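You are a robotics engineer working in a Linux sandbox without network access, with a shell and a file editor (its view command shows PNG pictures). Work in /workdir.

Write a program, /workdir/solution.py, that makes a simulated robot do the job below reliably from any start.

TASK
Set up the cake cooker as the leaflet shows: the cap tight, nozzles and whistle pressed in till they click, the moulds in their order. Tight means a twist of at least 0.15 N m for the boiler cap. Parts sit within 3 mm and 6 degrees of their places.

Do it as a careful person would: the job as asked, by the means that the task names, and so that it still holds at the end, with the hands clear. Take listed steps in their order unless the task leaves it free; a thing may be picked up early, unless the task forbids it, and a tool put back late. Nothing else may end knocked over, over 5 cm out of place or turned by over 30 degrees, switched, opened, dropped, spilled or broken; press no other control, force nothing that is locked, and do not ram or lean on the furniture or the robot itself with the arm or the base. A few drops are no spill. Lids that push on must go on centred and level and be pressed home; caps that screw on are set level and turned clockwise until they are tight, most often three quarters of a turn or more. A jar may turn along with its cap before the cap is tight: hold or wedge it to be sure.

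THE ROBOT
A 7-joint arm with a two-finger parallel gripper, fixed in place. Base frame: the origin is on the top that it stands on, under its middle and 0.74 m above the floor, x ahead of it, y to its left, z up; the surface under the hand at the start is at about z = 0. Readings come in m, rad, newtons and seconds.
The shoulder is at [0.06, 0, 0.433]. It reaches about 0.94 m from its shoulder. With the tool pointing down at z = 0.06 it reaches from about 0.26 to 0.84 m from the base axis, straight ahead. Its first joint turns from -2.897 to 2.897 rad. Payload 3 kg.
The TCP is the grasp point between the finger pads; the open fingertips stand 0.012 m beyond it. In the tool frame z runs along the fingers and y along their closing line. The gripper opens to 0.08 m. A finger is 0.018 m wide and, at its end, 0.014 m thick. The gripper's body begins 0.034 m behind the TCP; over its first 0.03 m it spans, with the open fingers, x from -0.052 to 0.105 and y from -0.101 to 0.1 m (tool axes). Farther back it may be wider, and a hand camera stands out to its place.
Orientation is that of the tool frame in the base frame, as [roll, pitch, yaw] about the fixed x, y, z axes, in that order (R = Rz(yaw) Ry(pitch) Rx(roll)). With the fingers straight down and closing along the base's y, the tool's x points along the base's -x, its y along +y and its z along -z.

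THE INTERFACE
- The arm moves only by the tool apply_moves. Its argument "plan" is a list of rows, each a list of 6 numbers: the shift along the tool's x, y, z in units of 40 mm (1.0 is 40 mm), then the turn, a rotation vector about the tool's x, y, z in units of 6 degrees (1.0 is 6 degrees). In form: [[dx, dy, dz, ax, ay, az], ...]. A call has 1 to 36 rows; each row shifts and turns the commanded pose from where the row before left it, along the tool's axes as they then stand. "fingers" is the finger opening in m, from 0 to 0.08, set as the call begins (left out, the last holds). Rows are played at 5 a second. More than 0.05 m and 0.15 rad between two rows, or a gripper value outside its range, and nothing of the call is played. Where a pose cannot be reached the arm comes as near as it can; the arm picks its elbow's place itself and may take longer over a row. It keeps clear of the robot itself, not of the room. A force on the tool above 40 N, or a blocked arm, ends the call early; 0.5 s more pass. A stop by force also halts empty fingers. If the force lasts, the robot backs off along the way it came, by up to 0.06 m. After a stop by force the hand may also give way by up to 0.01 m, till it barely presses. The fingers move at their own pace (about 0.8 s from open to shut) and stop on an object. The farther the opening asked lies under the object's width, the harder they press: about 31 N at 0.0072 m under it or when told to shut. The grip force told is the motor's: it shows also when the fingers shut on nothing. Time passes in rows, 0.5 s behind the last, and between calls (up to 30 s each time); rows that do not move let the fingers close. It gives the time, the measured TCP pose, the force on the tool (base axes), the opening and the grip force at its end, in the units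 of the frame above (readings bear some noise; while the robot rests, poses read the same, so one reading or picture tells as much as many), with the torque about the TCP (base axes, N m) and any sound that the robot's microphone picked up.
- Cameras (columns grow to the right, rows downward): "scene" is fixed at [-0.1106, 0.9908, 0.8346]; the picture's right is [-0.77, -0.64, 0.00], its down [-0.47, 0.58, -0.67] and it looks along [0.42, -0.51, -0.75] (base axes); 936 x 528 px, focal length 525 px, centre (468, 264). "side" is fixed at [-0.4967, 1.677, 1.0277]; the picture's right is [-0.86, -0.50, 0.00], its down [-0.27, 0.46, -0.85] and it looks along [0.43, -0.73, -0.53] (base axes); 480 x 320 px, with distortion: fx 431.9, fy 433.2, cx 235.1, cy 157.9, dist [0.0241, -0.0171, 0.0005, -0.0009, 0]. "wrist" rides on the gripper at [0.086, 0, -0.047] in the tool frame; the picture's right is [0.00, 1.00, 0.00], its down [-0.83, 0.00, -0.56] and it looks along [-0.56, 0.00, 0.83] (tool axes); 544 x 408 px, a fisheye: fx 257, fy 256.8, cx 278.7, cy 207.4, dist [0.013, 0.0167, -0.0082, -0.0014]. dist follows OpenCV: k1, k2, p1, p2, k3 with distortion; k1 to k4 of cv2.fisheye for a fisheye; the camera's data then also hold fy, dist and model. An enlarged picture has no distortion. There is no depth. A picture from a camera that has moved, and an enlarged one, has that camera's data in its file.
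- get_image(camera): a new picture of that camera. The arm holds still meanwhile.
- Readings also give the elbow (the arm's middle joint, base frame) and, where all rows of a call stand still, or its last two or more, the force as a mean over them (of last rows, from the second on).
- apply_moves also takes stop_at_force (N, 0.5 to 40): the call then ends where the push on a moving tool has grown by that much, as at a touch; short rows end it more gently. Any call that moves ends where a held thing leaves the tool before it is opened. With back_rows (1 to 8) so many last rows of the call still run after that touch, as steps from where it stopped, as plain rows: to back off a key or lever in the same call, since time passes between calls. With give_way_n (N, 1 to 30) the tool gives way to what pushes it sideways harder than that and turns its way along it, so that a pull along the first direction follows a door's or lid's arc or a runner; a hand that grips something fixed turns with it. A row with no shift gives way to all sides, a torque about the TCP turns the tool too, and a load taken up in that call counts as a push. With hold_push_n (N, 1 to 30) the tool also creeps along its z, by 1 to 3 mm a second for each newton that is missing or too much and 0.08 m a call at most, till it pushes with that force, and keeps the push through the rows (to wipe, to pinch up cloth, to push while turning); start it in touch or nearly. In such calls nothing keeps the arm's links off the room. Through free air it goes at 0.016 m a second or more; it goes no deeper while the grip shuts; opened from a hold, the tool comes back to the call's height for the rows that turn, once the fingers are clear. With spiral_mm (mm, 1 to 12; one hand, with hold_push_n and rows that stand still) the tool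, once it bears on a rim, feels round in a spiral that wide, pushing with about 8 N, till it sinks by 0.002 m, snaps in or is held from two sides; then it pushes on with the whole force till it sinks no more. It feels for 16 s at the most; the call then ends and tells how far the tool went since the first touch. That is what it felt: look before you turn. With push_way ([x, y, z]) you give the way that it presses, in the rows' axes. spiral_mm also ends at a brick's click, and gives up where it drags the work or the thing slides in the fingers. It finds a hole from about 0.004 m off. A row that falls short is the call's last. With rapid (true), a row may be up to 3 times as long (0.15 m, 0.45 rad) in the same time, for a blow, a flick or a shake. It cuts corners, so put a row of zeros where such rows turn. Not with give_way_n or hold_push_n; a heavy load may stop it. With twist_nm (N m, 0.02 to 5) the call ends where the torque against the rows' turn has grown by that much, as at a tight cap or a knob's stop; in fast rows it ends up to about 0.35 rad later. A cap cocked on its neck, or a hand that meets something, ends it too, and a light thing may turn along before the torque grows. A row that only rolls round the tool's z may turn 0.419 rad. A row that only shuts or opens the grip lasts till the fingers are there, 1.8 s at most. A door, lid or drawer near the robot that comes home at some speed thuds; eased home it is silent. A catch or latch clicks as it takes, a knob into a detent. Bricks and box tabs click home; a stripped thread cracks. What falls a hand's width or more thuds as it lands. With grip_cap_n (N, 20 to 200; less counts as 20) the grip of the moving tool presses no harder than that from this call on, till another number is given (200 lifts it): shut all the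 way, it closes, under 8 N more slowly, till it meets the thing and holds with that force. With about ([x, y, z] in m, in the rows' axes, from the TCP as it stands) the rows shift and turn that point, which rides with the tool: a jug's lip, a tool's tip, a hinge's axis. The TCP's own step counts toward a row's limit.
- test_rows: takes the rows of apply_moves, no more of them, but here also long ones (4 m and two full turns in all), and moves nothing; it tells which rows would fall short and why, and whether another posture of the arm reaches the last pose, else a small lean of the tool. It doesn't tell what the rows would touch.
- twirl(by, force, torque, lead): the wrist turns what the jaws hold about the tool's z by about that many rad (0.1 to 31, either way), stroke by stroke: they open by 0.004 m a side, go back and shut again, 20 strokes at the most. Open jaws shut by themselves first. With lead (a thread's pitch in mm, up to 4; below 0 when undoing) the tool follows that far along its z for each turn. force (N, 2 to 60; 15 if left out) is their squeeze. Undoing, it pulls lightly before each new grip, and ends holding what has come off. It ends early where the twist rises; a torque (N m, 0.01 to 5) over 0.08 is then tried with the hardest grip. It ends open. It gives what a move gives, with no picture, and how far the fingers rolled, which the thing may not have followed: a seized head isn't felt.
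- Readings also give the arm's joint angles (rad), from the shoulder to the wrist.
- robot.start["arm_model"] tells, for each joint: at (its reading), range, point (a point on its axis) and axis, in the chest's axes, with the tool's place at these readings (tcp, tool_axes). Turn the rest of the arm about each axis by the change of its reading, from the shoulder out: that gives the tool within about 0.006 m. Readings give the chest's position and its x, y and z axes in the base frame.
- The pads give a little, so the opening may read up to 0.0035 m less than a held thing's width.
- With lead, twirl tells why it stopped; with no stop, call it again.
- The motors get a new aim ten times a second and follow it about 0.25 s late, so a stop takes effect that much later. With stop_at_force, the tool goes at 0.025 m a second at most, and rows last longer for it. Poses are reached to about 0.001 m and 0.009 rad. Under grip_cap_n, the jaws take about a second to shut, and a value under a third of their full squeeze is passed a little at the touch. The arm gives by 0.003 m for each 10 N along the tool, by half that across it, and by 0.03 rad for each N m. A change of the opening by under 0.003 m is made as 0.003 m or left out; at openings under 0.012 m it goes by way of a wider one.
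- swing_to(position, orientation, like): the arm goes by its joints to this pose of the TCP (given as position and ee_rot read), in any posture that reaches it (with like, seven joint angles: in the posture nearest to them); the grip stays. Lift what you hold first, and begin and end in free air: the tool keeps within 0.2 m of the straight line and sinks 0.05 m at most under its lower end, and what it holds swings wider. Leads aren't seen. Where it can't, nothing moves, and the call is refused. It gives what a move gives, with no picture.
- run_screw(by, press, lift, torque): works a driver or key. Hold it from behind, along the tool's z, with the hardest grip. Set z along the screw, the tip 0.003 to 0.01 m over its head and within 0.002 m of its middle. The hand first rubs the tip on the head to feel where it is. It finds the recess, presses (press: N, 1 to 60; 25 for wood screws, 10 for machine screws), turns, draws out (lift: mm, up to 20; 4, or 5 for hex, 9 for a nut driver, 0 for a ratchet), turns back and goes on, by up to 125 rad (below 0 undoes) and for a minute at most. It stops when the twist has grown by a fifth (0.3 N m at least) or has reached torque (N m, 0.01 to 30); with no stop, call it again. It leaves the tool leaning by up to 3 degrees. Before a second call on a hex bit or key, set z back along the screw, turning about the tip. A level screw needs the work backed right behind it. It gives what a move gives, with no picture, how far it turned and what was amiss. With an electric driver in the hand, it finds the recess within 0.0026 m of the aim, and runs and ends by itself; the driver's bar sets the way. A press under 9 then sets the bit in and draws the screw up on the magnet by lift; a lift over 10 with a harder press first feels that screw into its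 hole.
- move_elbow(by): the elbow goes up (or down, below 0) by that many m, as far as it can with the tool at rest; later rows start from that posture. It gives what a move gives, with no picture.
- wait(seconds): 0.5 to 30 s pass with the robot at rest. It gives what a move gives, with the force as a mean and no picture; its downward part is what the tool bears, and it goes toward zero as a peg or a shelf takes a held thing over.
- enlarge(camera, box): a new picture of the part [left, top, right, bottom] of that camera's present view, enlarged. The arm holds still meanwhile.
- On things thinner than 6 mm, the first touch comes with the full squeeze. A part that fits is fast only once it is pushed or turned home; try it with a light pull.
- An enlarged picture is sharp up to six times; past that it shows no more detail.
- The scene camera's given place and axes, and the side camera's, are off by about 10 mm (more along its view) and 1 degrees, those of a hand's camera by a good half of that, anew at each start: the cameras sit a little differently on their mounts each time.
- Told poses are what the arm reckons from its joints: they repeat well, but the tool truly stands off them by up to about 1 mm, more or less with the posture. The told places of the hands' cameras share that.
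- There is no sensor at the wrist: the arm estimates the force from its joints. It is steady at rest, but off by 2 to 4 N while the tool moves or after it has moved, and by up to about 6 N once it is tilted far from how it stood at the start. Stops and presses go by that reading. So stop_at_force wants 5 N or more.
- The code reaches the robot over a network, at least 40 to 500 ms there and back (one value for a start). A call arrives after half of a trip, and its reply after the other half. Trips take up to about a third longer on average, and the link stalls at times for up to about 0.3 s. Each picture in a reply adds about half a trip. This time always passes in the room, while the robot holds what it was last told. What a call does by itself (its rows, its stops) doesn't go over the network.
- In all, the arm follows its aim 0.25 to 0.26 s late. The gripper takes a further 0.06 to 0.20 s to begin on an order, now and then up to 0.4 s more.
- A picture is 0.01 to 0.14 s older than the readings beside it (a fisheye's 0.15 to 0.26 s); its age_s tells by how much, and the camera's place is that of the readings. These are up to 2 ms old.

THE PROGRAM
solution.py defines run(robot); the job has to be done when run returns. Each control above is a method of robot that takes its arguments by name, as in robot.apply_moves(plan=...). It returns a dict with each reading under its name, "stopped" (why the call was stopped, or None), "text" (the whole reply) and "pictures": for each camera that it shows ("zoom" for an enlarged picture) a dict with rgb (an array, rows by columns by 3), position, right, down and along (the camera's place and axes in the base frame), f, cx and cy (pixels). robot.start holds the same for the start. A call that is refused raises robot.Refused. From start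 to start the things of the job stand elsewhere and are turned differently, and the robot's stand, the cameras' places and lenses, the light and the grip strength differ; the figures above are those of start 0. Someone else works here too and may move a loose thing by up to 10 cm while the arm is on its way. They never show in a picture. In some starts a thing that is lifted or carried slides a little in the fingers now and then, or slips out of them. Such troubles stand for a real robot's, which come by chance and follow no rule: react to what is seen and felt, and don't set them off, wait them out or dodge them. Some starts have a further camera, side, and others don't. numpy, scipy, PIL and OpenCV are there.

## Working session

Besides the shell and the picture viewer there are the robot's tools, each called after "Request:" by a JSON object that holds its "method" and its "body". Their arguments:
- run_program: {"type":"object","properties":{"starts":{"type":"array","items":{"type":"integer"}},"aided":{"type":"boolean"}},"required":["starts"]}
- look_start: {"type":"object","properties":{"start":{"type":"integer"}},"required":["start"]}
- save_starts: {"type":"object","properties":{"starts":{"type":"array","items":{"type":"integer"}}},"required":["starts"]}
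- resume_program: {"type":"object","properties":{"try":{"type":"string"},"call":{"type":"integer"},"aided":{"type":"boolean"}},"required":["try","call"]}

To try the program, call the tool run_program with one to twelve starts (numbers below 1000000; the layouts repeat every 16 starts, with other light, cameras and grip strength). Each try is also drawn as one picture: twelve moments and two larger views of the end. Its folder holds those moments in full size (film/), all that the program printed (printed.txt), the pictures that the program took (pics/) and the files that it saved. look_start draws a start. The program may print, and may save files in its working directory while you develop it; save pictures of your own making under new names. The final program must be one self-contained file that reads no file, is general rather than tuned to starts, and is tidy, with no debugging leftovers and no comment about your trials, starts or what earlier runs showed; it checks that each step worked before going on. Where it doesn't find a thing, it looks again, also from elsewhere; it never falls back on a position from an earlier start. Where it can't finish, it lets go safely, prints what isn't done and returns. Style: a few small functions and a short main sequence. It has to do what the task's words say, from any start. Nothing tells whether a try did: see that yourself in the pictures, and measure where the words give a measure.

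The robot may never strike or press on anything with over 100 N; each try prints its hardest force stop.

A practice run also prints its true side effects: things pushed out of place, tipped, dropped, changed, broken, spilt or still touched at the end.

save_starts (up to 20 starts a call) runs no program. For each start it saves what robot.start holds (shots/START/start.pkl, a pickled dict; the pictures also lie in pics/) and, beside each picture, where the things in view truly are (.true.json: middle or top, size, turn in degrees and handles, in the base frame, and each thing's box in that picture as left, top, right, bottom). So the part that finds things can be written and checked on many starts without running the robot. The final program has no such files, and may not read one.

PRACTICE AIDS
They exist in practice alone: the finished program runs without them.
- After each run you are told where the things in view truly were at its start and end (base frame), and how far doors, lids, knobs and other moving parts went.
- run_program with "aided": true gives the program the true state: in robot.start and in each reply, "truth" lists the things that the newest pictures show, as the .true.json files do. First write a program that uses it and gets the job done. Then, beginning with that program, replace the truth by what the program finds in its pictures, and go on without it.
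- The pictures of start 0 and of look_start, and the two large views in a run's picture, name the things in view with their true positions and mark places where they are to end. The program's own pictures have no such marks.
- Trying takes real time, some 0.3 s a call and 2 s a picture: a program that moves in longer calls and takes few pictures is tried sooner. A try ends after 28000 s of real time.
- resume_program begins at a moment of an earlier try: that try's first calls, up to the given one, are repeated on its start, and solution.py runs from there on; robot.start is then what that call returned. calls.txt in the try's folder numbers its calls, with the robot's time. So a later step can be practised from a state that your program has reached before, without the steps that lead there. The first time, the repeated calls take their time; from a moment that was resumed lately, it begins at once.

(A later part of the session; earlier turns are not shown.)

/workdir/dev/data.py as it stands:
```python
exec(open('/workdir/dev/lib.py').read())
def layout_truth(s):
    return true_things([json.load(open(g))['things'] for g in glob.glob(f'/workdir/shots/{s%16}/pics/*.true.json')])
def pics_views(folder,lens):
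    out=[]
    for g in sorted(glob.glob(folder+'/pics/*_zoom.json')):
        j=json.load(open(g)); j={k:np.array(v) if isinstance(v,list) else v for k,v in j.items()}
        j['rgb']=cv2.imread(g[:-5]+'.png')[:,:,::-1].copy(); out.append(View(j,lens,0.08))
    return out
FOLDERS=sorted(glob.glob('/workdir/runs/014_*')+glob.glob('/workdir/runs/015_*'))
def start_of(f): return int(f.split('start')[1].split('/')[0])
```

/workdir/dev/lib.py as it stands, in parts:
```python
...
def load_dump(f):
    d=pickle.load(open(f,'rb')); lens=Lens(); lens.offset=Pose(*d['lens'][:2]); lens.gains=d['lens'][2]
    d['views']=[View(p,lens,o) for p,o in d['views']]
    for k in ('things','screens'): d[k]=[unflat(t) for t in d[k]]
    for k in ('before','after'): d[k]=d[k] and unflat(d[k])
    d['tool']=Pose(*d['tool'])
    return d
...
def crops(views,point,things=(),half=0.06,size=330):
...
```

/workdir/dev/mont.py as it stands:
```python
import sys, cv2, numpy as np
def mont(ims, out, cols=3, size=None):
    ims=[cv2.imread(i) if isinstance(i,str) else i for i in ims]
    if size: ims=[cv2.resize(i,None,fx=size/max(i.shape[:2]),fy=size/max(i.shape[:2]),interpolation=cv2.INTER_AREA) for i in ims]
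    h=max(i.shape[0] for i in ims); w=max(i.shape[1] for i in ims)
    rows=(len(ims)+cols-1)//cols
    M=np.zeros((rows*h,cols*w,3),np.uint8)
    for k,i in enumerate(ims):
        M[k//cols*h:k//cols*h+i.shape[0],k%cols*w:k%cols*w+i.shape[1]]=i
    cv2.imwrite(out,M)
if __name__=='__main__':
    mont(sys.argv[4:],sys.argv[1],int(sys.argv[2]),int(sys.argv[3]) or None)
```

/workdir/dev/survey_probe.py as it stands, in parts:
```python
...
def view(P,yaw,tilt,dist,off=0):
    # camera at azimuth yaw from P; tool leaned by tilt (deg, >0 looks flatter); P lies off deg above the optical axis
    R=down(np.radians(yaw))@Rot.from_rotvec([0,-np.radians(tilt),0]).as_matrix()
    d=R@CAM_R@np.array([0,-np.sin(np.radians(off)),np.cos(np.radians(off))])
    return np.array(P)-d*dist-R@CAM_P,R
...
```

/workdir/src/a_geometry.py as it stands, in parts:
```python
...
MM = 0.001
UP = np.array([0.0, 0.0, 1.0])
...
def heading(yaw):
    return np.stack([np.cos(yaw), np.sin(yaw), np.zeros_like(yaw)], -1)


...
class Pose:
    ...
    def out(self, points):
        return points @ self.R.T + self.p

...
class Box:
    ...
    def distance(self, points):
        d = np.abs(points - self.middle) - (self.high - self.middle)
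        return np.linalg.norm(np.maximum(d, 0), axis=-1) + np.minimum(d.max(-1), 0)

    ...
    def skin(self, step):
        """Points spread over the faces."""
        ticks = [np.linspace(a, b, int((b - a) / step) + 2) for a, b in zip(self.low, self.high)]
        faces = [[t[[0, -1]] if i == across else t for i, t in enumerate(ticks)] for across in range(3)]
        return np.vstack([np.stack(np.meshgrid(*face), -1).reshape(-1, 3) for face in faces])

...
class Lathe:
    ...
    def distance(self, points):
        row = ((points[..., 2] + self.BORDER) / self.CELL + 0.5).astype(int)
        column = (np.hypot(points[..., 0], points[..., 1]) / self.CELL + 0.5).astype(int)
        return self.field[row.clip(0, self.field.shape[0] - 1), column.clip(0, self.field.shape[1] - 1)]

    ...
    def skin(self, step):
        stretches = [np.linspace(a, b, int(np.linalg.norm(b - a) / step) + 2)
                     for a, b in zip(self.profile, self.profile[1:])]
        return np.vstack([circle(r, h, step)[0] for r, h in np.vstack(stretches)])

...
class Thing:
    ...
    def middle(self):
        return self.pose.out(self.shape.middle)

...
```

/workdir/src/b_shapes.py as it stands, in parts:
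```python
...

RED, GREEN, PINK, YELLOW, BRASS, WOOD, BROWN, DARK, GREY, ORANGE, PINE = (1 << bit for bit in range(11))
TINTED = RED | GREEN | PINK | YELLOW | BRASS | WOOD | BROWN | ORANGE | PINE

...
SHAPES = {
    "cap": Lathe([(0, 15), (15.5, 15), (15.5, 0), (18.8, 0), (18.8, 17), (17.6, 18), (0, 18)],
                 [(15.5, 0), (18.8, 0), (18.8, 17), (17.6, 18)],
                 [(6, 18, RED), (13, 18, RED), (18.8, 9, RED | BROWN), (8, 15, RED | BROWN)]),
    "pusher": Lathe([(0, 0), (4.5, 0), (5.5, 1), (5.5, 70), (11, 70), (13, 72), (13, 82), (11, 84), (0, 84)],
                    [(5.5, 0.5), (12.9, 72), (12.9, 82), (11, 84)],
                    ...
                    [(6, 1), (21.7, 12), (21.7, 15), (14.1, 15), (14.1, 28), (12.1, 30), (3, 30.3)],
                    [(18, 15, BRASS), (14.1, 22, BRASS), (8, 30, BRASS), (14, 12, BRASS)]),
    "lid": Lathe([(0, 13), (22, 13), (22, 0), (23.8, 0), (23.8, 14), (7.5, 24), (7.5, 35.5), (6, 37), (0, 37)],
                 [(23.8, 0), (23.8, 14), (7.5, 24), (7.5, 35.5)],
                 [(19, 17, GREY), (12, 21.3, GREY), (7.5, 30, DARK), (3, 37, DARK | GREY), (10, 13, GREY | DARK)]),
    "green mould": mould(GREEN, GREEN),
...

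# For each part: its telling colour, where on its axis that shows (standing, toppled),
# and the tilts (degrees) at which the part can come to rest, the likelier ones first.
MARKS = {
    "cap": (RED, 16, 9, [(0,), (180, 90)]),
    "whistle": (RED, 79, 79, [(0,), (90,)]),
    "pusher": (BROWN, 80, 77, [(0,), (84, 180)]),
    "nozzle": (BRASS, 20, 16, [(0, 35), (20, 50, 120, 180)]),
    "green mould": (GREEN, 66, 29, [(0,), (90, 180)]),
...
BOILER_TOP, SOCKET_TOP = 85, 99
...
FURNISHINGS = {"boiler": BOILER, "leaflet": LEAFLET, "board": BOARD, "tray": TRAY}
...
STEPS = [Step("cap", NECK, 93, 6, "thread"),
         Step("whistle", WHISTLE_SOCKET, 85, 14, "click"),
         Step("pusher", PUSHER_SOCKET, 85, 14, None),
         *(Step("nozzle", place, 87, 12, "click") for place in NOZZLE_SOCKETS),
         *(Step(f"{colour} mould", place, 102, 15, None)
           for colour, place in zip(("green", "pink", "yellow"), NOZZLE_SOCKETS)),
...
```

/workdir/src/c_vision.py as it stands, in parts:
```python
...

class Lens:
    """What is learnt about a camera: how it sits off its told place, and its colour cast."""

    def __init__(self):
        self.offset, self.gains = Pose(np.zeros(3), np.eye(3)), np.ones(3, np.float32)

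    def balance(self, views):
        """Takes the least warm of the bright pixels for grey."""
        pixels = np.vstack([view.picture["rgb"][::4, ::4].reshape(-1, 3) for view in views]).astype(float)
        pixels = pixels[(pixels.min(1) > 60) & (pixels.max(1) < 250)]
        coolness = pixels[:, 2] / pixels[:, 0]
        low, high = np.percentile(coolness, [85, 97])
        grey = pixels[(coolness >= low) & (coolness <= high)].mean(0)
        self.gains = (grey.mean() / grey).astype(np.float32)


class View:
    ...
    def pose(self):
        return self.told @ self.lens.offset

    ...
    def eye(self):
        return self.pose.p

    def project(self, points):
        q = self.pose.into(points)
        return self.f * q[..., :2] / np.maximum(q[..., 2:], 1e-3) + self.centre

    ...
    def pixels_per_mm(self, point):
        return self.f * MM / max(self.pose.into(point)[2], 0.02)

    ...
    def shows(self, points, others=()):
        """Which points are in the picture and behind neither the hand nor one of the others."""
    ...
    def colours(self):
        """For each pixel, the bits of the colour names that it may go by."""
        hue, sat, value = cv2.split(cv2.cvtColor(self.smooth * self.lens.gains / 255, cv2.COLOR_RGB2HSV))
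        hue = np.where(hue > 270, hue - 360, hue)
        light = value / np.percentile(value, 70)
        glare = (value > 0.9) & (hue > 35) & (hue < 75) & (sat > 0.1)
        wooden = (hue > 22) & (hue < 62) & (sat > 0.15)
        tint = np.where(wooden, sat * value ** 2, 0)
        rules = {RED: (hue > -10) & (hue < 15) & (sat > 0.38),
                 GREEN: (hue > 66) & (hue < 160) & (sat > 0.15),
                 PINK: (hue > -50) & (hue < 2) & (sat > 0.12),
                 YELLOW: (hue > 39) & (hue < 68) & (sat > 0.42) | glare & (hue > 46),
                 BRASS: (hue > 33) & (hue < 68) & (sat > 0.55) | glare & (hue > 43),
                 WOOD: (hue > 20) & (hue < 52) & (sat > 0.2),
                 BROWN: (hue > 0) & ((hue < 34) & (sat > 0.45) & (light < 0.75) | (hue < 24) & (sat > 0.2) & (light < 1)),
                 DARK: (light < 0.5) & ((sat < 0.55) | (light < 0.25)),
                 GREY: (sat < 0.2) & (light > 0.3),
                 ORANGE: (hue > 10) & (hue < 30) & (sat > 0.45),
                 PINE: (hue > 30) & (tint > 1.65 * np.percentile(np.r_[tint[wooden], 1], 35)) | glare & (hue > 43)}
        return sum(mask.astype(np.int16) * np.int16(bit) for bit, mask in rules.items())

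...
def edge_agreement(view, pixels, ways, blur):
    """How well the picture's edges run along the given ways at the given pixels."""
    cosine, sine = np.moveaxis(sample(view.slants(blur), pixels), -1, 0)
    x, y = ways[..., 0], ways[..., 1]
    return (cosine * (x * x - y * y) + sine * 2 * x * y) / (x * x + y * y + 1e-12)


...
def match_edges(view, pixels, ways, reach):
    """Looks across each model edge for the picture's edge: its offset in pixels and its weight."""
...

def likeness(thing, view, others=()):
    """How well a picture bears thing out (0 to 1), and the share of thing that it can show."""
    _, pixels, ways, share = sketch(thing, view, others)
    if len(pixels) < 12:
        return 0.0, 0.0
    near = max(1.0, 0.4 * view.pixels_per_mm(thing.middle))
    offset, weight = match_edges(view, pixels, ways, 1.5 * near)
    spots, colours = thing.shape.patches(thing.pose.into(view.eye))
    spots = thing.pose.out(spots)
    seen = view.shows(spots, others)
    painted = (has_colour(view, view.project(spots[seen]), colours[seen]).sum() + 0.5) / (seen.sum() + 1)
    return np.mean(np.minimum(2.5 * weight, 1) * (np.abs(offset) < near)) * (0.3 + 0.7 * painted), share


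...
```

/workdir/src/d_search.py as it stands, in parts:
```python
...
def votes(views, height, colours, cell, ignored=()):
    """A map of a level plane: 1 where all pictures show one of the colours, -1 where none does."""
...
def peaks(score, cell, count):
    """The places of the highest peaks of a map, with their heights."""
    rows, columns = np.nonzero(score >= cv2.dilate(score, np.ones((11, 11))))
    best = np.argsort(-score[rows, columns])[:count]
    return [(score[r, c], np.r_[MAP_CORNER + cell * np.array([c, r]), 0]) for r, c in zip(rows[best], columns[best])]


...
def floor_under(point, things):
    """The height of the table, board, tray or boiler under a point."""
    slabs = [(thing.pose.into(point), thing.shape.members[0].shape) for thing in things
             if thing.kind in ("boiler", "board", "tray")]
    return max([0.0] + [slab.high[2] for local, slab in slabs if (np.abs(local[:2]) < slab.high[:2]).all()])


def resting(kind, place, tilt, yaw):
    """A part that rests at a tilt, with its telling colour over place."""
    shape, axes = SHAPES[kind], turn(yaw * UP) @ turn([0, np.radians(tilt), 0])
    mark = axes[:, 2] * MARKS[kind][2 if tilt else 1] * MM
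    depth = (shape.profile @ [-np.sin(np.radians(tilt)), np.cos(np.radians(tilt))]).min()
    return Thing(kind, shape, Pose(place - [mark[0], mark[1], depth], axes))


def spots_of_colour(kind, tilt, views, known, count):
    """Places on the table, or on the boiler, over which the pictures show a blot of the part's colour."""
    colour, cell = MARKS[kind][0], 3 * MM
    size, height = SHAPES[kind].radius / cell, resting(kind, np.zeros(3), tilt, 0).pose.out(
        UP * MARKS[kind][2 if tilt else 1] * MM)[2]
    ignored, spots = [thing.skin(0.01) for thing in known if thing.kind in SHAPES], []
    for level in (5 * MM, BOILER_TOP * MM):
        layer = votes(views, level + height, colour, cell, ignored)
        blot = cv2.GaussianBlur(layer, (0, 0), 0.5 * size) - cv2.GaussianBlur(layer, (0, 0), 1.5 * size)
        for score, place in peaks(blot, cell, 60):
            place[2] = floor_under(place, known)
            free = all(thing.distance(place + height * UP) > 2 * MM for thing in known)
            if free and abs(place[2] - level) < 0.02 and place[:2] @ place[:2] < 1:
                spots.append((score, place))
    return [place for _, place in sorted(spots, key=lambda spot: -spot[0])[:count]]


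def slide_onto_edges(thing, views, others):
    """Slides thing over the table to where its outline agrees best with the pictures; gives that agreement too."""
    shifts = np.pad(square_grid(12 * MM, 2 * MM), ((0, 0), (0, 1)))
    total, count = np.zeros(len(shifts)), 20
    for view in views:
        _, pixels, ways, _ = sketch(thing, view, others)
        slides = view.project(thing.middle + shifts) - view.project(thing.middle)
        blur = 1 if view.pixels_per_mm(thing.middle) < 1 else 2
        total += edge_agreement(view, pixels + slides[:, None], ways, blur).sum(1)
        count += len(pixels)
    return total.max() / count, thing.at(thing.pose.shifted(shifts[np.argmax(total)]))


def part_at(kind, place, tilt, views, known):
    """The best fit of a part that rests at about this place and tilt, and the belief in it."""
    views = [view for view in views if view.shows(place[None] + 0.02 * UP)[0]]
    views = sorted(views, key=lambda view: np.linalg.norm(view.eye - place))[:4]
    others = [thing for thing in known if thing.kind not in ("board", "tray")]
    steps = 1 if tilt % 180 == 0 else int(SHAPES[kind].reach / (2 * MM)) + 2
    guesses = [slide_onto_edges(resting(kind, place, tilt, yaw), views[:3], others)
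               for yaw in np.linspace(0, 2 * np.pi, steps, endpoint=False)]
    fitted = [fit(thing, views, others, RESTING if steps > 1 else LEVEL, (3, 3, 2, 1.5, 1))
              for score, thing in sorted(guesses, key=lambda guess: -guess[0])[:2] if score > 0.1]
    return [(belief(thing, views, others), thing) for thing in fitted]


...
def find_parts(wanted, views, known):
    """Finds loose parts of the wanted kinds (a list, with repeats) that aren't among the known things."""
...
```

```bash
cd /workdir
for f in runs/016_*; do echo $f $(grep -v '^      \.' $f/log.txt | grep -v dump | tr -s ' ' | tr '\n' ';'); done; python3 dev/mont.py dev/m.png 6 260 $(ls runs/016_start60/pics/*_zoom.png | head -6) $(ls runs/016_start59/pics/*_zoom.png | head -6)
```

```text
runs/016_start48 boiler [0.272 0.4082 0. ] -90.3 0.61; leaflet [ 0.4824 0.401 -0. ] -90.1 0.71; board [ 0.3127 0.6964 -0. ] -90.1 0.58; tray [0.3101 0.1191 0. ] 89.8 0.63; lens [ 1.3 -0.6 6. ] [ 0.16 0.06 -0.58] [0.2697 0.4103 0. ]; boiler [-0.48 0.35 0. ] 0.58; boiler [0.99 0.29 0. ] 0.63;
runs/016_start49 boiler [0.2809 0.3228 0. ] -89.1 0.72; leaflet [0.4866 0.3121 0. ] -89.2 0.76; board [ 0.3119 0.5992 -0. ] -90.1 0.62; tray [0.3104 0.0209 0. ] 90.0 0.69; lens [3.4 0.7 7. ] [ 0.06 0.09 -0.04] [0.2802 0.3232 0. ]; boiler [ 0.15 -0.21 0. ] 0.65; boiler [ 0.34 -0.37 -0. ] 0.7;
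runs/016_start50 boiler [0.2904 0.3685 0. ] -93.2 0.67; leaflet [0.4779 0.3456 0. ] -88.8 0.76; board [ 0.3071 0.6503 -0. ] -89.7 0.57; tray [0.3122 0.0707 0. ] 90.4 0.61; lens [-1.2 2.8 0.7] [-0.72 0.52 0.31] [0.2919 0.3671 0. ]; boiler [ 0.85 -0.53 0. ] 0.57; boiler [-0.28 0.57 0. ] 0.63;
runs/016_start51 boiler [0.267 0.3128 0. ] -89.6 0.65; leaflet [ 0.478 0.3435 -0. ] -91.0 0.74; board [ 0.3038 0.602 -0. ] -89.8 0.5; tray [0.3077 0.0242 0. ] -89.3 0.55; lens [-2.9 -3.2 9.9] [ 0.41 -0.74 0.05] [0.2702 0.312 0. ]; boiler [-0.07 1.47 -0. ] 0.53; boiler [ 1.97 -2.48 -0. ] 0.61;
runs/016_start55 boiler [0.2708 0.3086 0. ] -90.2 0.65; leaflet [ 0.4871 0.2817 -0. ] -91.4 0.68; board [ 0.3109 0.5972 -0. ] -90.2 0.47; tray [0.3101 0.02 0. ] 89.7 0.59; lens [ 0.5 -2.8 -19.2] [ 0.24 -0.41 -0.08] [0.2718 0.31 0. ]; boiler [-0.8 -0.07 -0. ] 0.57; boiler [ 4.24 -3.1 -0. ] 0.54;
runs/016_start59 boiler [0.2684 0.3088 0. ] -89.9 0.46; leaflet [ 0.4763 0.2979 -0. ] -89.9 0.69; board [ 0.3005 0.5936 -0. ] -90.3 0.5; tray [0.3087 0.0225 0. ] 90.3 0.56; lens [-5.1 4. 0.9] [ 0.73 0.54 -0.27] [0.2695 0.3096 0. ]; boiler [-0.27 -0.28 0. ] 0.53; boiler [2.08 0.79 0. ] 0.55;
runs/016_start60 boiler [ 0.3486 -0.0567 0. ] -65.5 0.65; leaflet [ 0.4832 -0.1842 0. ] -134.8 0.72; board [ 0.5717 0.1368 -0. ] -134.8 0.66; tray [ 0.1606 -0.2724 -0. ] -135.0 0.7; lens [-2.2 0.9 11.8] [-0.22 -0.15 -0.42] [ 0.3489 -0.0578 0. ]; boiler [-0.06 0.22 0. ] 0.63; boiler [0.21 0.65 0. ] 0.65;
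runs/016_start62 boiler [0.3198 0.2088 0. ] -72.9 0.68; leaflet [0.4849 0.2295 0. ] -90.2 0.75; board [ 0.3096 0.5 -0. ] -89.9 0.63; tray [ 0.3069 -0.0811 -0. ] 89.8 0.74; lens [ 2. -1.7 -12.4] [ 0.23 -0.88 -0.26] [0.3203 0.2086 0. ]; boiler [ 0.26 -0.17 0. ] 0.65; boiler [ 0.42 -0.02 -0. ] 0.68;
```

View /workdir/dev/m.png

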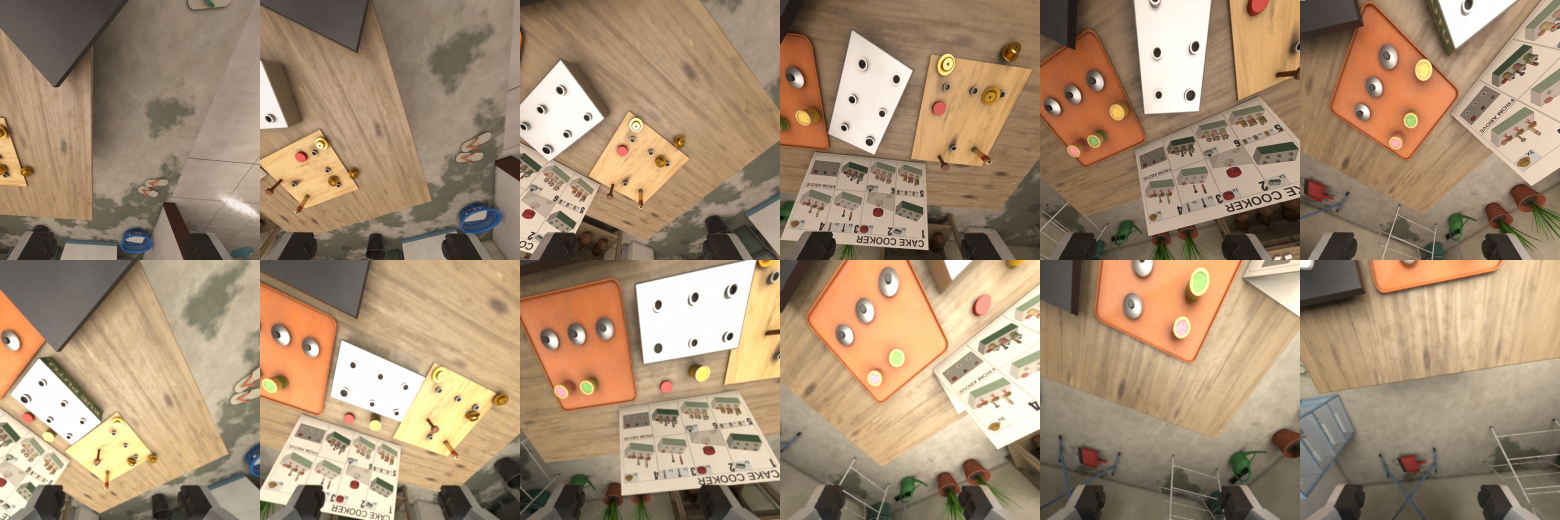

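```bash
cd /workdir && cat > dev/t5.py <<'EOF'
exec(open('/workdir/dev/data.py').read())
import multiprocessing
cv2.setNumThreads(1)
W=[s.kind for s in STEPS]
def match(p,T):
    t=min([t for t in T if t.kind==p.kind],key=lambda t:np.linalg.norm(t.middle-p.middle))
    return np.linalg.norm(t.middle-p.middle)<0.007 and abs(p.tilt-t.true_tilt)<9,t
def job(f):
    d=load_dump(f); T=layout_truth(start_of(f)); F=[t for t in d['things'] if t.kind in FURNISHINGS]; t0=time.time()
    P=find_parts(W,d['views'],F); good=[p for p in P if match(p,T)[0]]
    line=f'{f[14:-10]} {time.time()-t0:.0f}s ok={len(good)} '
    line+=' '.join(f'{p.kind[:3]}{p.score:.2f}' for p in sorted(good,key=lambda p:p.score)[:3])
    line+=' |'+''.join(f' BAD {p.kind[:3]} {p.score:.2f} t{p.tilt:.0f}/{match(p,T)[1].true_tilt} d{np.linalg.norm(match(p,T)[1].middle-p.middle)/MM:.0f}' for p in P if p not in good)
    if 'd001' in f: line+=''.join(f' MISS {t.kind[:3]} t{t.true_tilt} {t.middle.round(2)}' for t in T if t.kind in SHAPES and not any(match(p,T)[1] is t for p in good))
    rej=[(s,q) for s,q in sorted(find_parts.candidates,key=lambda c:-c[0]) if not match(q,T)[0]][:2]
    return line+' | false '+' '.join(f'{q.kind[:3]}{s:.2f} t{q.tilt:.0f} d{np.linalg.norm(match(q,T)[1].middle-q.middle)/MM:.0f}' for s,q in rej)
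files=[g for a in sys.argv[1:] for g in sorted(glob.glob('/workdir/runs/'+a))]
with multiprocessing.Pool(2) as p:
    for l in p.imap(job,files): print(l,flush=True)
EOF
OMP_NUM_THREADS=1 python3 dev/t5.py '016*/d001*' '015*/d001*' '014*/d001*'
```

```text
016_start48/d001 6s ok=12 noz0.74 noz0.76 cap0.78 | | false noz0.39 t32 d4 noz0.37 t28 d1
016_start49/d001 5s ok=12 noz0.69 noz0.77 pin0.78 | | false noz0.39 t36 d3 noz0.37 t35 d3
016_start50/d001 9s ok=12 noz0.58 noz0.69 cap0.72 | | false noz0.38 t0 d2 noz0.37 t29 d469
016_start51/d001 10s ok=12 pus0.60 noz0.60 noz0.65 | | false noz0.47 t180 d4 noz0.39 t20 d3
016_start55/d001 11s ok=12 pus0.50 noz0.57 whi0.64 | | false noz0.38 t29 d2 noz0.36 t30 d2
016_start59/d001 12s ok=11 pin0.49 cap0.66 pus0.66 | MISS noz t35 [0.25 0.69 0.02] | false gre0.62 t0 d334 noz0.31 t33 d2
016_start60/d001 5s ok=12 noz0.64 pin0.77 noz0.78 | | false cap0.46 t0 d1032 noz0.38 t35 d3
016_start62/d001 6s ok=12 noz0.70 whi0.78 gre0.81 | | false noz0.41 t33 d2 noz0.40 t34 d2
015_start34/d001 8s ok=12 noz0.63 pin0.78 cap0.79 | | false noz0.45 t0 d3 lid0.39 t0 d257
015_start37/d001 4s ok=12 noz0.73 pin0.78 whi0.82 | | false noz0.41 t32 d2 noz0.41 t0 d4
015_start38/d001 5s ok=12 noz0.64 pus0.72 noz0.73 | | false noz0.39 t31 d2 noz0.38 t34 d2
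015_start39/d001 7s ok=12 pus0.57 pin0.62 noz0.64 | | false pus0.46 t180 d257 noz0.39 t37 d2
015_start40/d001 5s ok=12 noz0.73 lid0.79 whi0.79 | | false noz0.41 t29 d2 noz0.40 t34 d2
015_start41/d001 6s ok=12 pus0.66 pin0.73 noz0.77 | | false pus0.50 t180 d239 pus0.50 t84 d262
015_start42/d001 5s ok=12 whi0.73 lid0.76 gre0.78 | | false noz0.38 t32 d3 noz0.35 t29 d2
015_start45/d001 5s ok=12 noz0.77 whi0.80 cap0.80 | | false noz0.45 t32 d3 noz0.44 t33 d2
015_start46/d001 5s ok=12 gre0.75 noz0.75 pin0.75 | | false noz0.41 t32 d2 noz0.40 t33 d3
015_start47/d001 5s ok=12 pin0.76 gre0.80 yel0.80 | | false noz0.42 t29 d2 noz0.39 t37 d2
014_start1/d001 5s ok=12 noz0.77 cap0.82 pin0.82 | | false noz0.46 t32 d2 noz0.43 t33 d2
014_start2/d001 14s ok=10 lid0.57 cap0.58 pus0.61 | MISS noz t49 [0.18 0.8  0.02] MISS noz t0 [0.17 0.68 0.02] | false lid0.39 t0 d447 lid0.39 t0 d447
014_start3/d001 7s ok=11 yel0.65 noz0.72 noz0.74 | MISS pus t0 [0.39 0.74 0.05] | false lid0.46 t0 d255 noz0.42 t33 d4
014_start4/d001 6s ok=12 yel0.61 noz0.65 noz0.67 | | false noz0.37 t26 d2 noz0.35 t0 d2
```

```bash
cd /workdir && python3 - <<'EOF'
s=open('src/c_vision.py').read()
s=s.replace('''    near = max(1.0, 0.4 * view.pixels_per_mm(thing.middle))
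''','''    near = max(1.0, 0.4 * view.pixels_per_mm(thing.middle))
    shift = aligning_shift(view, pixels, ways)
    pixels = pixels + shift
''').replace('view.project(spots[seen]), colours','view.project(spots[seen]) + shift, colours')
s=s.replace('''def likeness(''','''def aligning_shift(view, pixels, ways):
    """The slight shift (pixels) of an outline that makes up for the doubt about where the camera points."""
    reach = AIM_DOUBT * view.f
    offset, weight = match_edges(view, pixels, ways, reach)
    rows = ways[:, ::-1] * [1, -1] * weight[:, None]
    return np.linalg.solve(rows.T @ rows + 0.3 * np.eye(2), rows.T @ (offset * weight)).clip(-reach, reach)


def likeness(''')
s=s.replace('''.T)


class Lens''','''.T)
AIM_DOUBT = 0.006


class Lens''')
open('src/c_vision.py','w').write(s)
s=open('src/d_search.py').read()
s=s.replace('''        total += edge_agreement(view, pixels + slides[:, None], ways, blur).sum(1)
''','''        agreement = edge_agreement(view, pixels + slides[:, None], ways, blur).sum(1).reshape(13, 13)
        total += (agreement + cv2.dilate(agreement, np.ones((3, 3)))).ravel() / 2
''')
s=s.replace('''    guesses = [slide_onto_edges(resting(kind, place, tilt, yaw), views[:3], others)
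               for yaw in np.linspace(0, 2 * np.pi, steps, endpoint=False)]
''','''    floors = {floor_under(place + 0.012 * heading(bearing), known) for bearing in range(6)}
    guesses = [slide_onto_edges(resting(kind, np.r_[place[:2], floor], tilt, yaw), views[:3], others)
               for floor in floors for yaw in np.linspace(0, 2 * np.pi, steps, endpoint=False)]
''')
open('src/d_search.py','w').write(s)
EOF
OMP_NUM_THREADS=1 python3 dev/t5.py '016*/d001*' '015_start3[49]/d001*' '015_start41/d001*' '014*/d001*'
```

```text
016_start48/d001 5s ok=12 noz0.75 cap0.77 yel0.78 | | false noz0.64 t0 d7 noz0.40 t34 d3
016_start49/d001 4s ok=12 noz0.69 noz0.76 pin0.77 | | false noz0.40 t35 d3 noz0.39 t36 d3
016_start50/d001 9s ok=12 noz0.58 noz0.71 cap0.79 | | false noz0.41 t29 d469 noz0.39 t0 d2
016_start51/d001 5s ok=12 pin0.71 lid0.74 noz0.76 | | false pus0.69 t0 d9 noz0.38 t34 d2
016_start55/d001 11s ok=12 pus0.52 noz0.58 whi0.66 | | false noz0.38 t29 d2 noz0.38 t30 d2
016_start59/d001 11s ok=11 pin0.50 cap0.70 lid0.74 | MISS noz t35 [0.25 0.69 0.02] | false gre0.65 t0 d334 noz0.38 t30 d8
016_start60/d001 5s ok=12 noz0.64 pin0.77 noz0.80 | | false cap0.46 t0 d1032 noz0.37 t31 d1
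016_start62/d001 6s ok=12 noz0.72 whi0.80 gre0.82 | | false noz0.42 t33 d2 noz0.41 t31 d1
015_start34/d001 8s ok=12 noz0.63 pin0.78 cap0.81 | | false lid0.49 t0 d257 noz0.44 t0 d3
015_start39/d001 6s ok=12 pus0.59 noz0.68 noz0.72 | | false pus0.51 t180 d257 noz0.43 t37 d2
015_start41/d001 6s ok=12 pus0.65 pin0.75 whi0.79 | | false noz0.61 t0 d7 pus0.55 t180 d239
014_start1/d001 5s ok=12 noz0.79 pin0.83 noz0.84 | | false noz0.46 t32 d2 noz0.44 t37 d3
014_start2/d001 12s ok=12 noz0.50 noz0.58 cap0.74 | | false noz0.55 t180 d2 gre0.46 t0 d122
014_start3/d001 5s ok=12 pus0.76 noz0.77 noz0.78 | | false lid0.45 t0 d255 noz0.43 t36 d4
014_start4/d001 5s ok=12 noz0.76 noz0.76 cap0.77 | | false noz0.38 t26 d2 whi0.35 t0 d577
```

```bash
cd /workdir && cat > dev/v8.py <<'EOF'
exec(open('/workdir/dev/data.py').read())
# usage: dump kind index-of-true
f='/workdir/runs/'+sys.argv[1]+'_stock.pkl'; d=load_dump(f); T=layout_truth(start_of(f)); F=[t for t in d['things'] if t.kind in FURNISHINGS]
ims=[]
for spec in sys.argv[2:]:
    k,x,y=spec.split(','); t=min([t for t in T if t.kind.startswith(k)],key=lambda t:np.linalg.norm(t.middle[:2]-[float(x),float(y)]))
    place=t.middle*[1,1,0]
    c=[c for tilt in sum(MARKS[t.kind][3],()) if abs(tilt-t.true_tilt)<16 for c in part_at(t.kind,place,tilt,d['views'],F)]
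    s,g=max(c,key=lambda c:c[0]) if c else (0,t); print(t.kind,t.true_tilt,round(s,2),((g.middle-t.middle)/MM).round(1),round(g.tilt))
    print('  spots',[int(np.linalg.norm(p[:2]-place[:2])/MM) for p in spots_of_colour(t.kind,min(sum(MARKS[t.kind][3],()),key=lambda a:abs(a-t.true_tilt)),d['views'],F,12)])
    V=sorted([v for v in d['views'] if v.shows(t.middle[None])[0]],key=lambda v:np.linalg.norm(v.eye-place))[:6]
    print('  ',[np.round(likeness(g,v,F[:2]),2).tolist() for v in V])
    C=crops(V,t.middle,[g],0.045 if k!='pus' else 0.06,250); ims+=(C+[C[0]*0]*6)[:6]
mont(ims,'/workdir/dev/m.png',6)
EOF
python3 dev/v8.py 016_start59/d001 noz,0.25,0.69 pink,0,0 green,0,0 cap,0,0
```

```text
nozzle 35 0.68 [-1.  -0.5 -1.3] 37
  spots [98, 212, 364, 273, 196, 156, 212, 74, 105, 178, 113, 6]
   [[0.77, 1.0], [0.72, 1.0], [0.74, 1.0], [0.46, 0.83], [0.59, 0.74], [0.53, 1.0]]
pink mould 0 0.5 [-0.2 -0.6  0.4] 0
  spots [627, 1, 590, 510, 607, 815, 631, 610, 320, 823, 728, 556]
   [[0.87, 1.0], [0.71, 1.0], [0.25, 1.0], [0.22, 1.0], [0.8, 1.0]]
green mould 0 0.81 [ 0.2 -0.7  0.7] 0
  spots [1, 336, 273, 622, 862, 547, 694, 540, 555, 612, 563, 595]
   [[0.88, 1.0], [0.74, 1.0], [0.91, 0.71], [0.94, 1.0], [0.85, 1.0], [0.7, 1.0]]
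cap 0 0.7 [-0.9 -0.2  1.5] 0
  spots [5, 1021, 849, 874, 861, 964, 801, 1025, 934, 874, 886, 895]
   [[0.21, 1.0], [0.73, 1.0], [0.95, 1.0], [0.95, 1.0], [0.82, 1.0], [0.63, 0.69]]
```

View /workdir/dev/m.png

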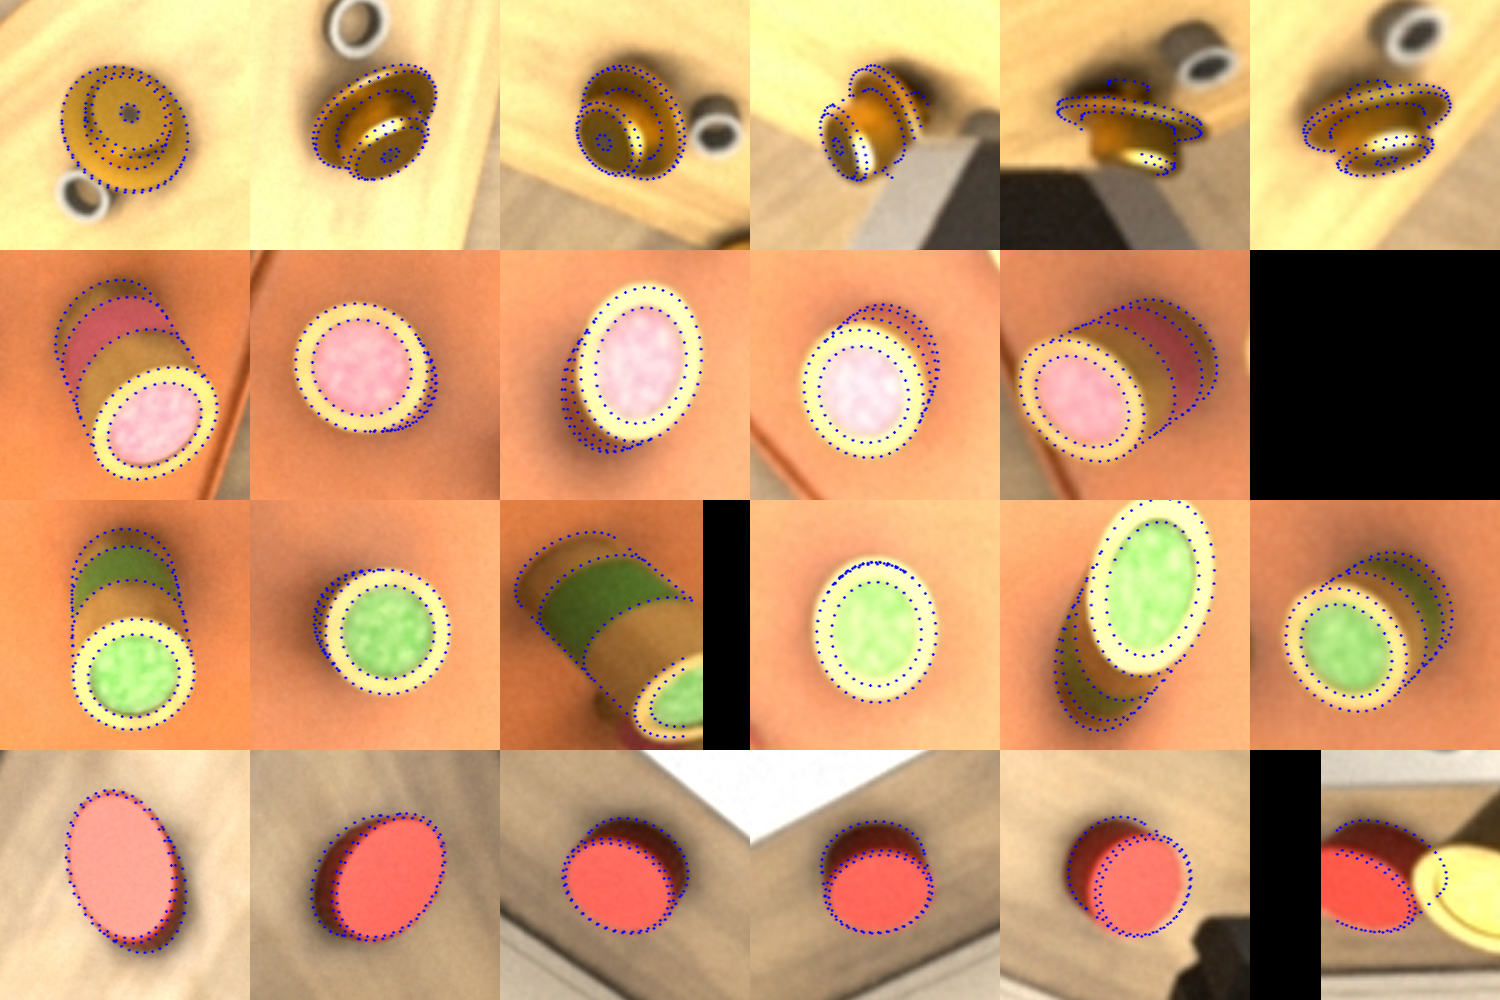

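```bash
cd /workdir && python3 - <<'EOF'
s=open('src/c_vision.py').read()
a=s.index('        hue, sat, value = cv2.split'); b=s.index('        return sum(mask.astype')
s=s[:a]+'''        gains = self.lens.gains
        balanced = np.where(self.smooth > 250, 1.03 * gains.max(), self.smooth * gains / 255)
        hue, sat, value = cv2.split(cv2.cvtColor(balanced, cv2.COLOR_RGB2HSV))
        hue = np.where(hue > 270, hue - 360, hue)
        light = value / np.percentile(value, 70)
        glare = (value > 0.9) & (hue > 43) & (hue < 70) & (sat > 0.1)
        tint = sat * value ** 2
        table_tint = np.percentile(np.r_[tint[(hue > 22) & (hue < 62) & (sat > 0.15)], 1], 35)
        rules = {RED: (hue > -10) & (hue < 15) & (sat > 0.38),
                 GREEN: (hue > 66) & (hue < 160) & (sat > 0.15),
                 PINK: (hue > -60) & (hue < 2) & (sat > 0.12),
                 YELLOW: (hue > 39) & (hue < 68) & (sat > 0.42) | glare & (hue > 46),
                 BRASS: (hue > 30) & (hue < 68) & (sat > 0.6),
                 GLARE: glare,
                 WOOD: (hue > 20) & (hue < 52) & (sat > 0.2),
                 BROWN: (hue > 0) & ((hue < 34) & (sat > 0.45) & (light < 0.75)
                                     | (hue < 24) & (sat > 0.2) & (light < 1)),
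                 DARK: (light < 0.5) & ((sat < 0.55) | (light < 0.25)),
                 GREY: (sat < 0.2) & (light > 0.3),
                 ORANGE: (hue > 10) & (hue < 30) & (sat > 0.45),
                 PINE: (hue > 30) & (hue < 62) & (tint > 1.65 * table_tint) | glare}
'''+s[b:]
open('src/c_vision.py','w').write(s)
s=open('src/b_shapes.py').read()
s=s.replace('''RED, GREEN, PINK, YELLOW, BRASS, WOOD, BROWN, DARK, GREY, ORANGE, PINE = (1 << bit for bit in range(11))
''','''RED, GREEN, PINK, YELLOW, BRASS, GLARE, WOOD, BROWN, DARK, GREY, ORANGE, PINE = (1 << bit for bit in range(12))
''')
s=s.replace("[(18, 15, BRASS), (14.1, 22, BRASS), (8, 30, BRASS), (14, 12, BRASS)]","[(r, h, BRASS | GLARE) for r, h in ((18, 15), (14.1, 22), (8, 30), (14, 12))]")
s=s.replace('''# For each part: its telling colour, where on its axis that shows (standing, toppled),''','''# For each part: its telling colours, where on its axis they show (standing, toppled),''')
for c in ('RED','BROWN','GREEN','PINK','YELLOW','GREY | DARK'):
    s=s.replace(f'": ({c}, ',f'": ([{c}], ')
s=s.replace('"nozzle": (BRASS, ','"nozzle": ([BRASS, BRASS | GLARE], ')
open('src/b_shapes.py','w').write(s)
s=open('src/d_search.py').read()
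a=s.index('def spots_of_colour'); b=s.index('def slide_onto')
s=s[:a]+'''def spots_of_colour(kind, tilt, views, known, count):
    """Places on the table, or on the boiler, over which the pictures show a blot of the part's colour."""
    cell, mark = 3 * MM, UP * MARKS[kind][2 if tilt else 1] * MM
    size, height = SHAPES[kind].radius / cell, resting(kind, np.zeros(3), tilt, 0).pose.out(mark)[2]
    ignored, spots = [thing.skin(0.01) for thing in known if thing.kind in SHAPES], []
    for colour, level in itertools.product(MARKS[kind][0], (5 * MM, BOILER_TOP * MM)):
        layer = votes(views, level + height, colour, cell, ignored)
        blot = cv2.GaussianBlur(layer, (0, 0), 0.5 * size) - cv2.GaussianBlur(layer, (0, 0), 1.5 * size)
        for score, place in peaks(blot, cell, 60):
            place[2] = floor_under(place, known)
            free = all(thing.distance(place + height * UP) > 2 * MM for thing in known)
            if free and abs(place[2] - level) < 0.02 and place[:2] @ place[:2] < 0.9:
                spots.append((score, place))
    places = []
    for _, place in sorted(spots, key=lambda spot: -spot[0]):
        if all(np.linalg.norm(place - other) > 8 * MM for other in places):
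            places.append(place)
    return places[:count]


'''+s[b:]
open('src/d_search.py','w').write(s)
EOF
grep -n -A9 '^MARKS' src/b_shapes.py; OMP_NUM_THREADS=1 python3 dev/t5.py '016*/d001*' '015*/d001*' '014*/d001*'
```

```text
45:MARKS = {
46-    "cap": ([RED], 16, 9, [(0,), (180, 90)]),
47-    "whistle": ([RED], 79, 79, [(0,), (90,)]),
48-    "pusher": ([BROWN], 80, 77, [(0,), (84, 180)]),
49-    "nozzle": ([BRASS, BRASS | GLARE], 20, 16, [(0, 35), (20, 50, 120, 180)]),
50-    "green mould": ([GREEN], 66, 29, [(0,), (90, 180)]),
51-    "pink mould": ([PINK], 66, 29, [(0,), (90, 180)]),
52-    "yellow mould": ([YELLOW], 66, 29, [(0,), (90, 180)]),
53-    "lid": ([GREY | DARK], 20, 16, [(0,), (90, 128)]),
54-}
016_start48/d001 6s ok=12 yel0.55 noz0.76 cap0.77 | | false noz0.64 t0 d7 yel0.50 t180 d1
016_start49/d001 5s ok=12 noz0.69 noz0.76 pin0.77 | | false noz0.40 t35 d3 lid0.38 t0 d261
016_start50/d001 9s ok=12 noz0.60 noz0.71 cap0.79 | | false noz0.46 t29 d469 noz0.40 t0 d3
016_start51/d001 5s ok=12 pin0.71 noz0.73 lid0.74 | | false pus0.69 t0 d9 noz0.35 t34 d2
016_start55/d001 11s ok=12 pus0.52 noz0.56 whi0.66 | | false noz0.37 t30 d2 noz0.37 t33 d2
016_start59/d001 5s ok=12 noz0.68 lid0.74 pin0.75 | | false noz0.35 t30 d2 noz0.31 t34 d8
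016_start60/d001 5s ok=12 yel0.63 noz0.64 pin0.77 | | false cap0.46 t0 d1032 noz0.36 t31 d1
016_start62/d001 5s ok=12 noz0.68 whi0.80 gre0.82 | | false noz0.41 t33 d2 noz0.40 t32 d2
015_start34/d001 9s ok=12 noz0.63 pin0.78 cap0.81 | | false lid0.49 t0 d257 noz0.44 t0 d3
015_start37/d001 5s ok=12 pin0.81 whi0.82 lid0.82 | | false noz0.39 t0 d4 noz0.39 t32 d2
015_start38/d001 5s ok=12 noz0.75 noz0.77 pus0.79 | | false noz0.40 t34 d2 noz0.40 t27 d9
015_start39/d001 7s ok=12 pus0.59 noz0.62 yel0.68 | | false pus0.51 t180 d257 noz0.35 t36 d1
015_start40/d001 5s ok=12 noz0.74 whi0.80 pus0.81 | | false noz0.47 t29 d2 noz0.42 t30 d3
015_start41/d001 7s ok=12 pus0.65 pin0.75 whi0.79 | | false noz0.61 t0 d7 pus0.55 t180 d239
015_start42/d001 5s ok=12 whi0.75 gre0.78 noz0.79 | | false noz0.40 t34 d2 noz0.40 t29 d2
015_start45/d001 5s ok=12 noz0.76 cap0.80 gre0.81 | | false noz0.44 t35 d2 noz0.42 t33 d2
015_start46/d001 5s ok=12 noz0.73 gre0.75 pin0.76 | | false noz0.42 t34 d3 noz0.41 t33 d3
015_start47/d001 5s ok=12 pin0.76 gre0.80 lid0.81 | | false noz0.42 t29 d2 noz0.39 t31 d2
014_start1/d001 5s ok=12 yel0.73 noz0.77 noz0.79 | | false noz0.43 t32 d2 noz0.39 t33 d2
014_start2/d001 10s ok=12 noz0.57 noz0.73 cap0.74 | | false noz0.42 t34 d566 lid0.38 t0 d255
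014_start3/d001 5s ok=12 noz0.73 pus0.76 noz0.77 | | false lid0.45 t0 d255 noz0.40 t37 d4
014_start4/d001 5s ok=12 noz0.72 noz0.73 cap0.77 | | false noz0.36 t26 d2 whi0.35 t0 d577
```

```bash
cd /workdir && python3 dev/v8.py 016_start48/d001 yel,0,0 | head -3; cp dev/m.png dev/m1.png; python3 dev/v8.py 016_start55/d001 pus,0,0 whi,0,0 noz,0.19,0.533;  cp dev/m.png dev/m2.png; cat > dev/v9.py <<'EOF'
exec(open('/workdir/dev/data.py').read())
f='/workdir/runs/'+sys.argv[1]+'_stock.pkl'; d=load_dump(f); T=layout_truth(start_of(f)); F=[t for t in d['things'] if t.kind in FURNISHINGS]
P=find_parts([s.kind for s in STEPS],d['views'],F); ims=[]
C=[(s,q) for s,q in sorted(find_parts.candidates,key=lambda c:-c[0]) if min(np.linalg.norm(q.middle-t.middle) for t in T if t.kind==q.kind)>0.02][:int(sys.argv[2])]
for s,g in C:
    V=sorted([v for v in d['views'] if v.shows(g.middle[None])[0]],key=lambda v:np.linalg.norm(v.eye-g.middle))[:6]
    print(g.kind,round(s,2),g.middle.round(3),[np.round(likeness(g,v,F[:2]),2).tolist() for v in V])
    Cc=crops(V,g.middle,[g],0.06,250); ims+=(Cc+[Cc[0]*0]*6)[:6]
mont(ims,'/workdir/dev/m.png',6)
EOF
python3 dev/v9.py 015_start41/d001 1; python3 -c "
import cv2,numpy as np
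cv2.imwrite('dev/m.png',np.vstack([cv2.imread(f'dev/{n}.png') for n in ('m1','m2','m')]))"
```

```text
yellow mould 0 0.55 [-0.8  0.8  0.3] 0
  spots [3, 278, 1153, 118, 474, 407, 615, 799, 646, 297, 685, 968]
   [[0.55, 1.0], [0.5, 1.0], [0.76, 0.86], [0.41, 0.79], [0.86, 0.65], [0.86, 0.4]]
pusher 84 0.16 [ 2.8 35.9 -1.2] 84
  spots [34, 205, 762, 559, 1174, 797, 652, 723, 690, 753, 872, 789]
   [[0.26, 0.62], [0.12, 1.0], [0.16, 1.0], [0.2, 0.77], [0.12, 1.0], [0.17, 1.0]]
whistle 0 0.73 [ 2.5 -0.3  0.6] 0
  spots [3, 592, 480, 505, 275, 1229, 1316, 1129, 583, 608, 487, 459]
   [[0.64, 1.0], [0.82, 1.0], [0.76, 1.0], [0.45, 1.0], [0.37, 1.0]]
nozzle 35 0.57 [ 1.5  0.7 -0.5] 37
  spots [105, 2, 180, 273, 520, 561, 500, 271, 532, 558, 839, 953]
   [[0.65, 1.0], [0.48, 1.0], [0.56, 0.52], [0.63, 1.0], [0.58, 1.0], [0.45, 1.0]]
pusher 0.55 [0.737 0.604 0.042] []Traceback (most recent call last):
  File "/workdir/dev/v9.py", line 8, in <module>
    Cc=crops(V,g.middle,[g],0.06,250); ims+=(Cc+[Cc[0]*0]*6)[:6]
                                                 ~~^^^
IndexError: list index out of range
```

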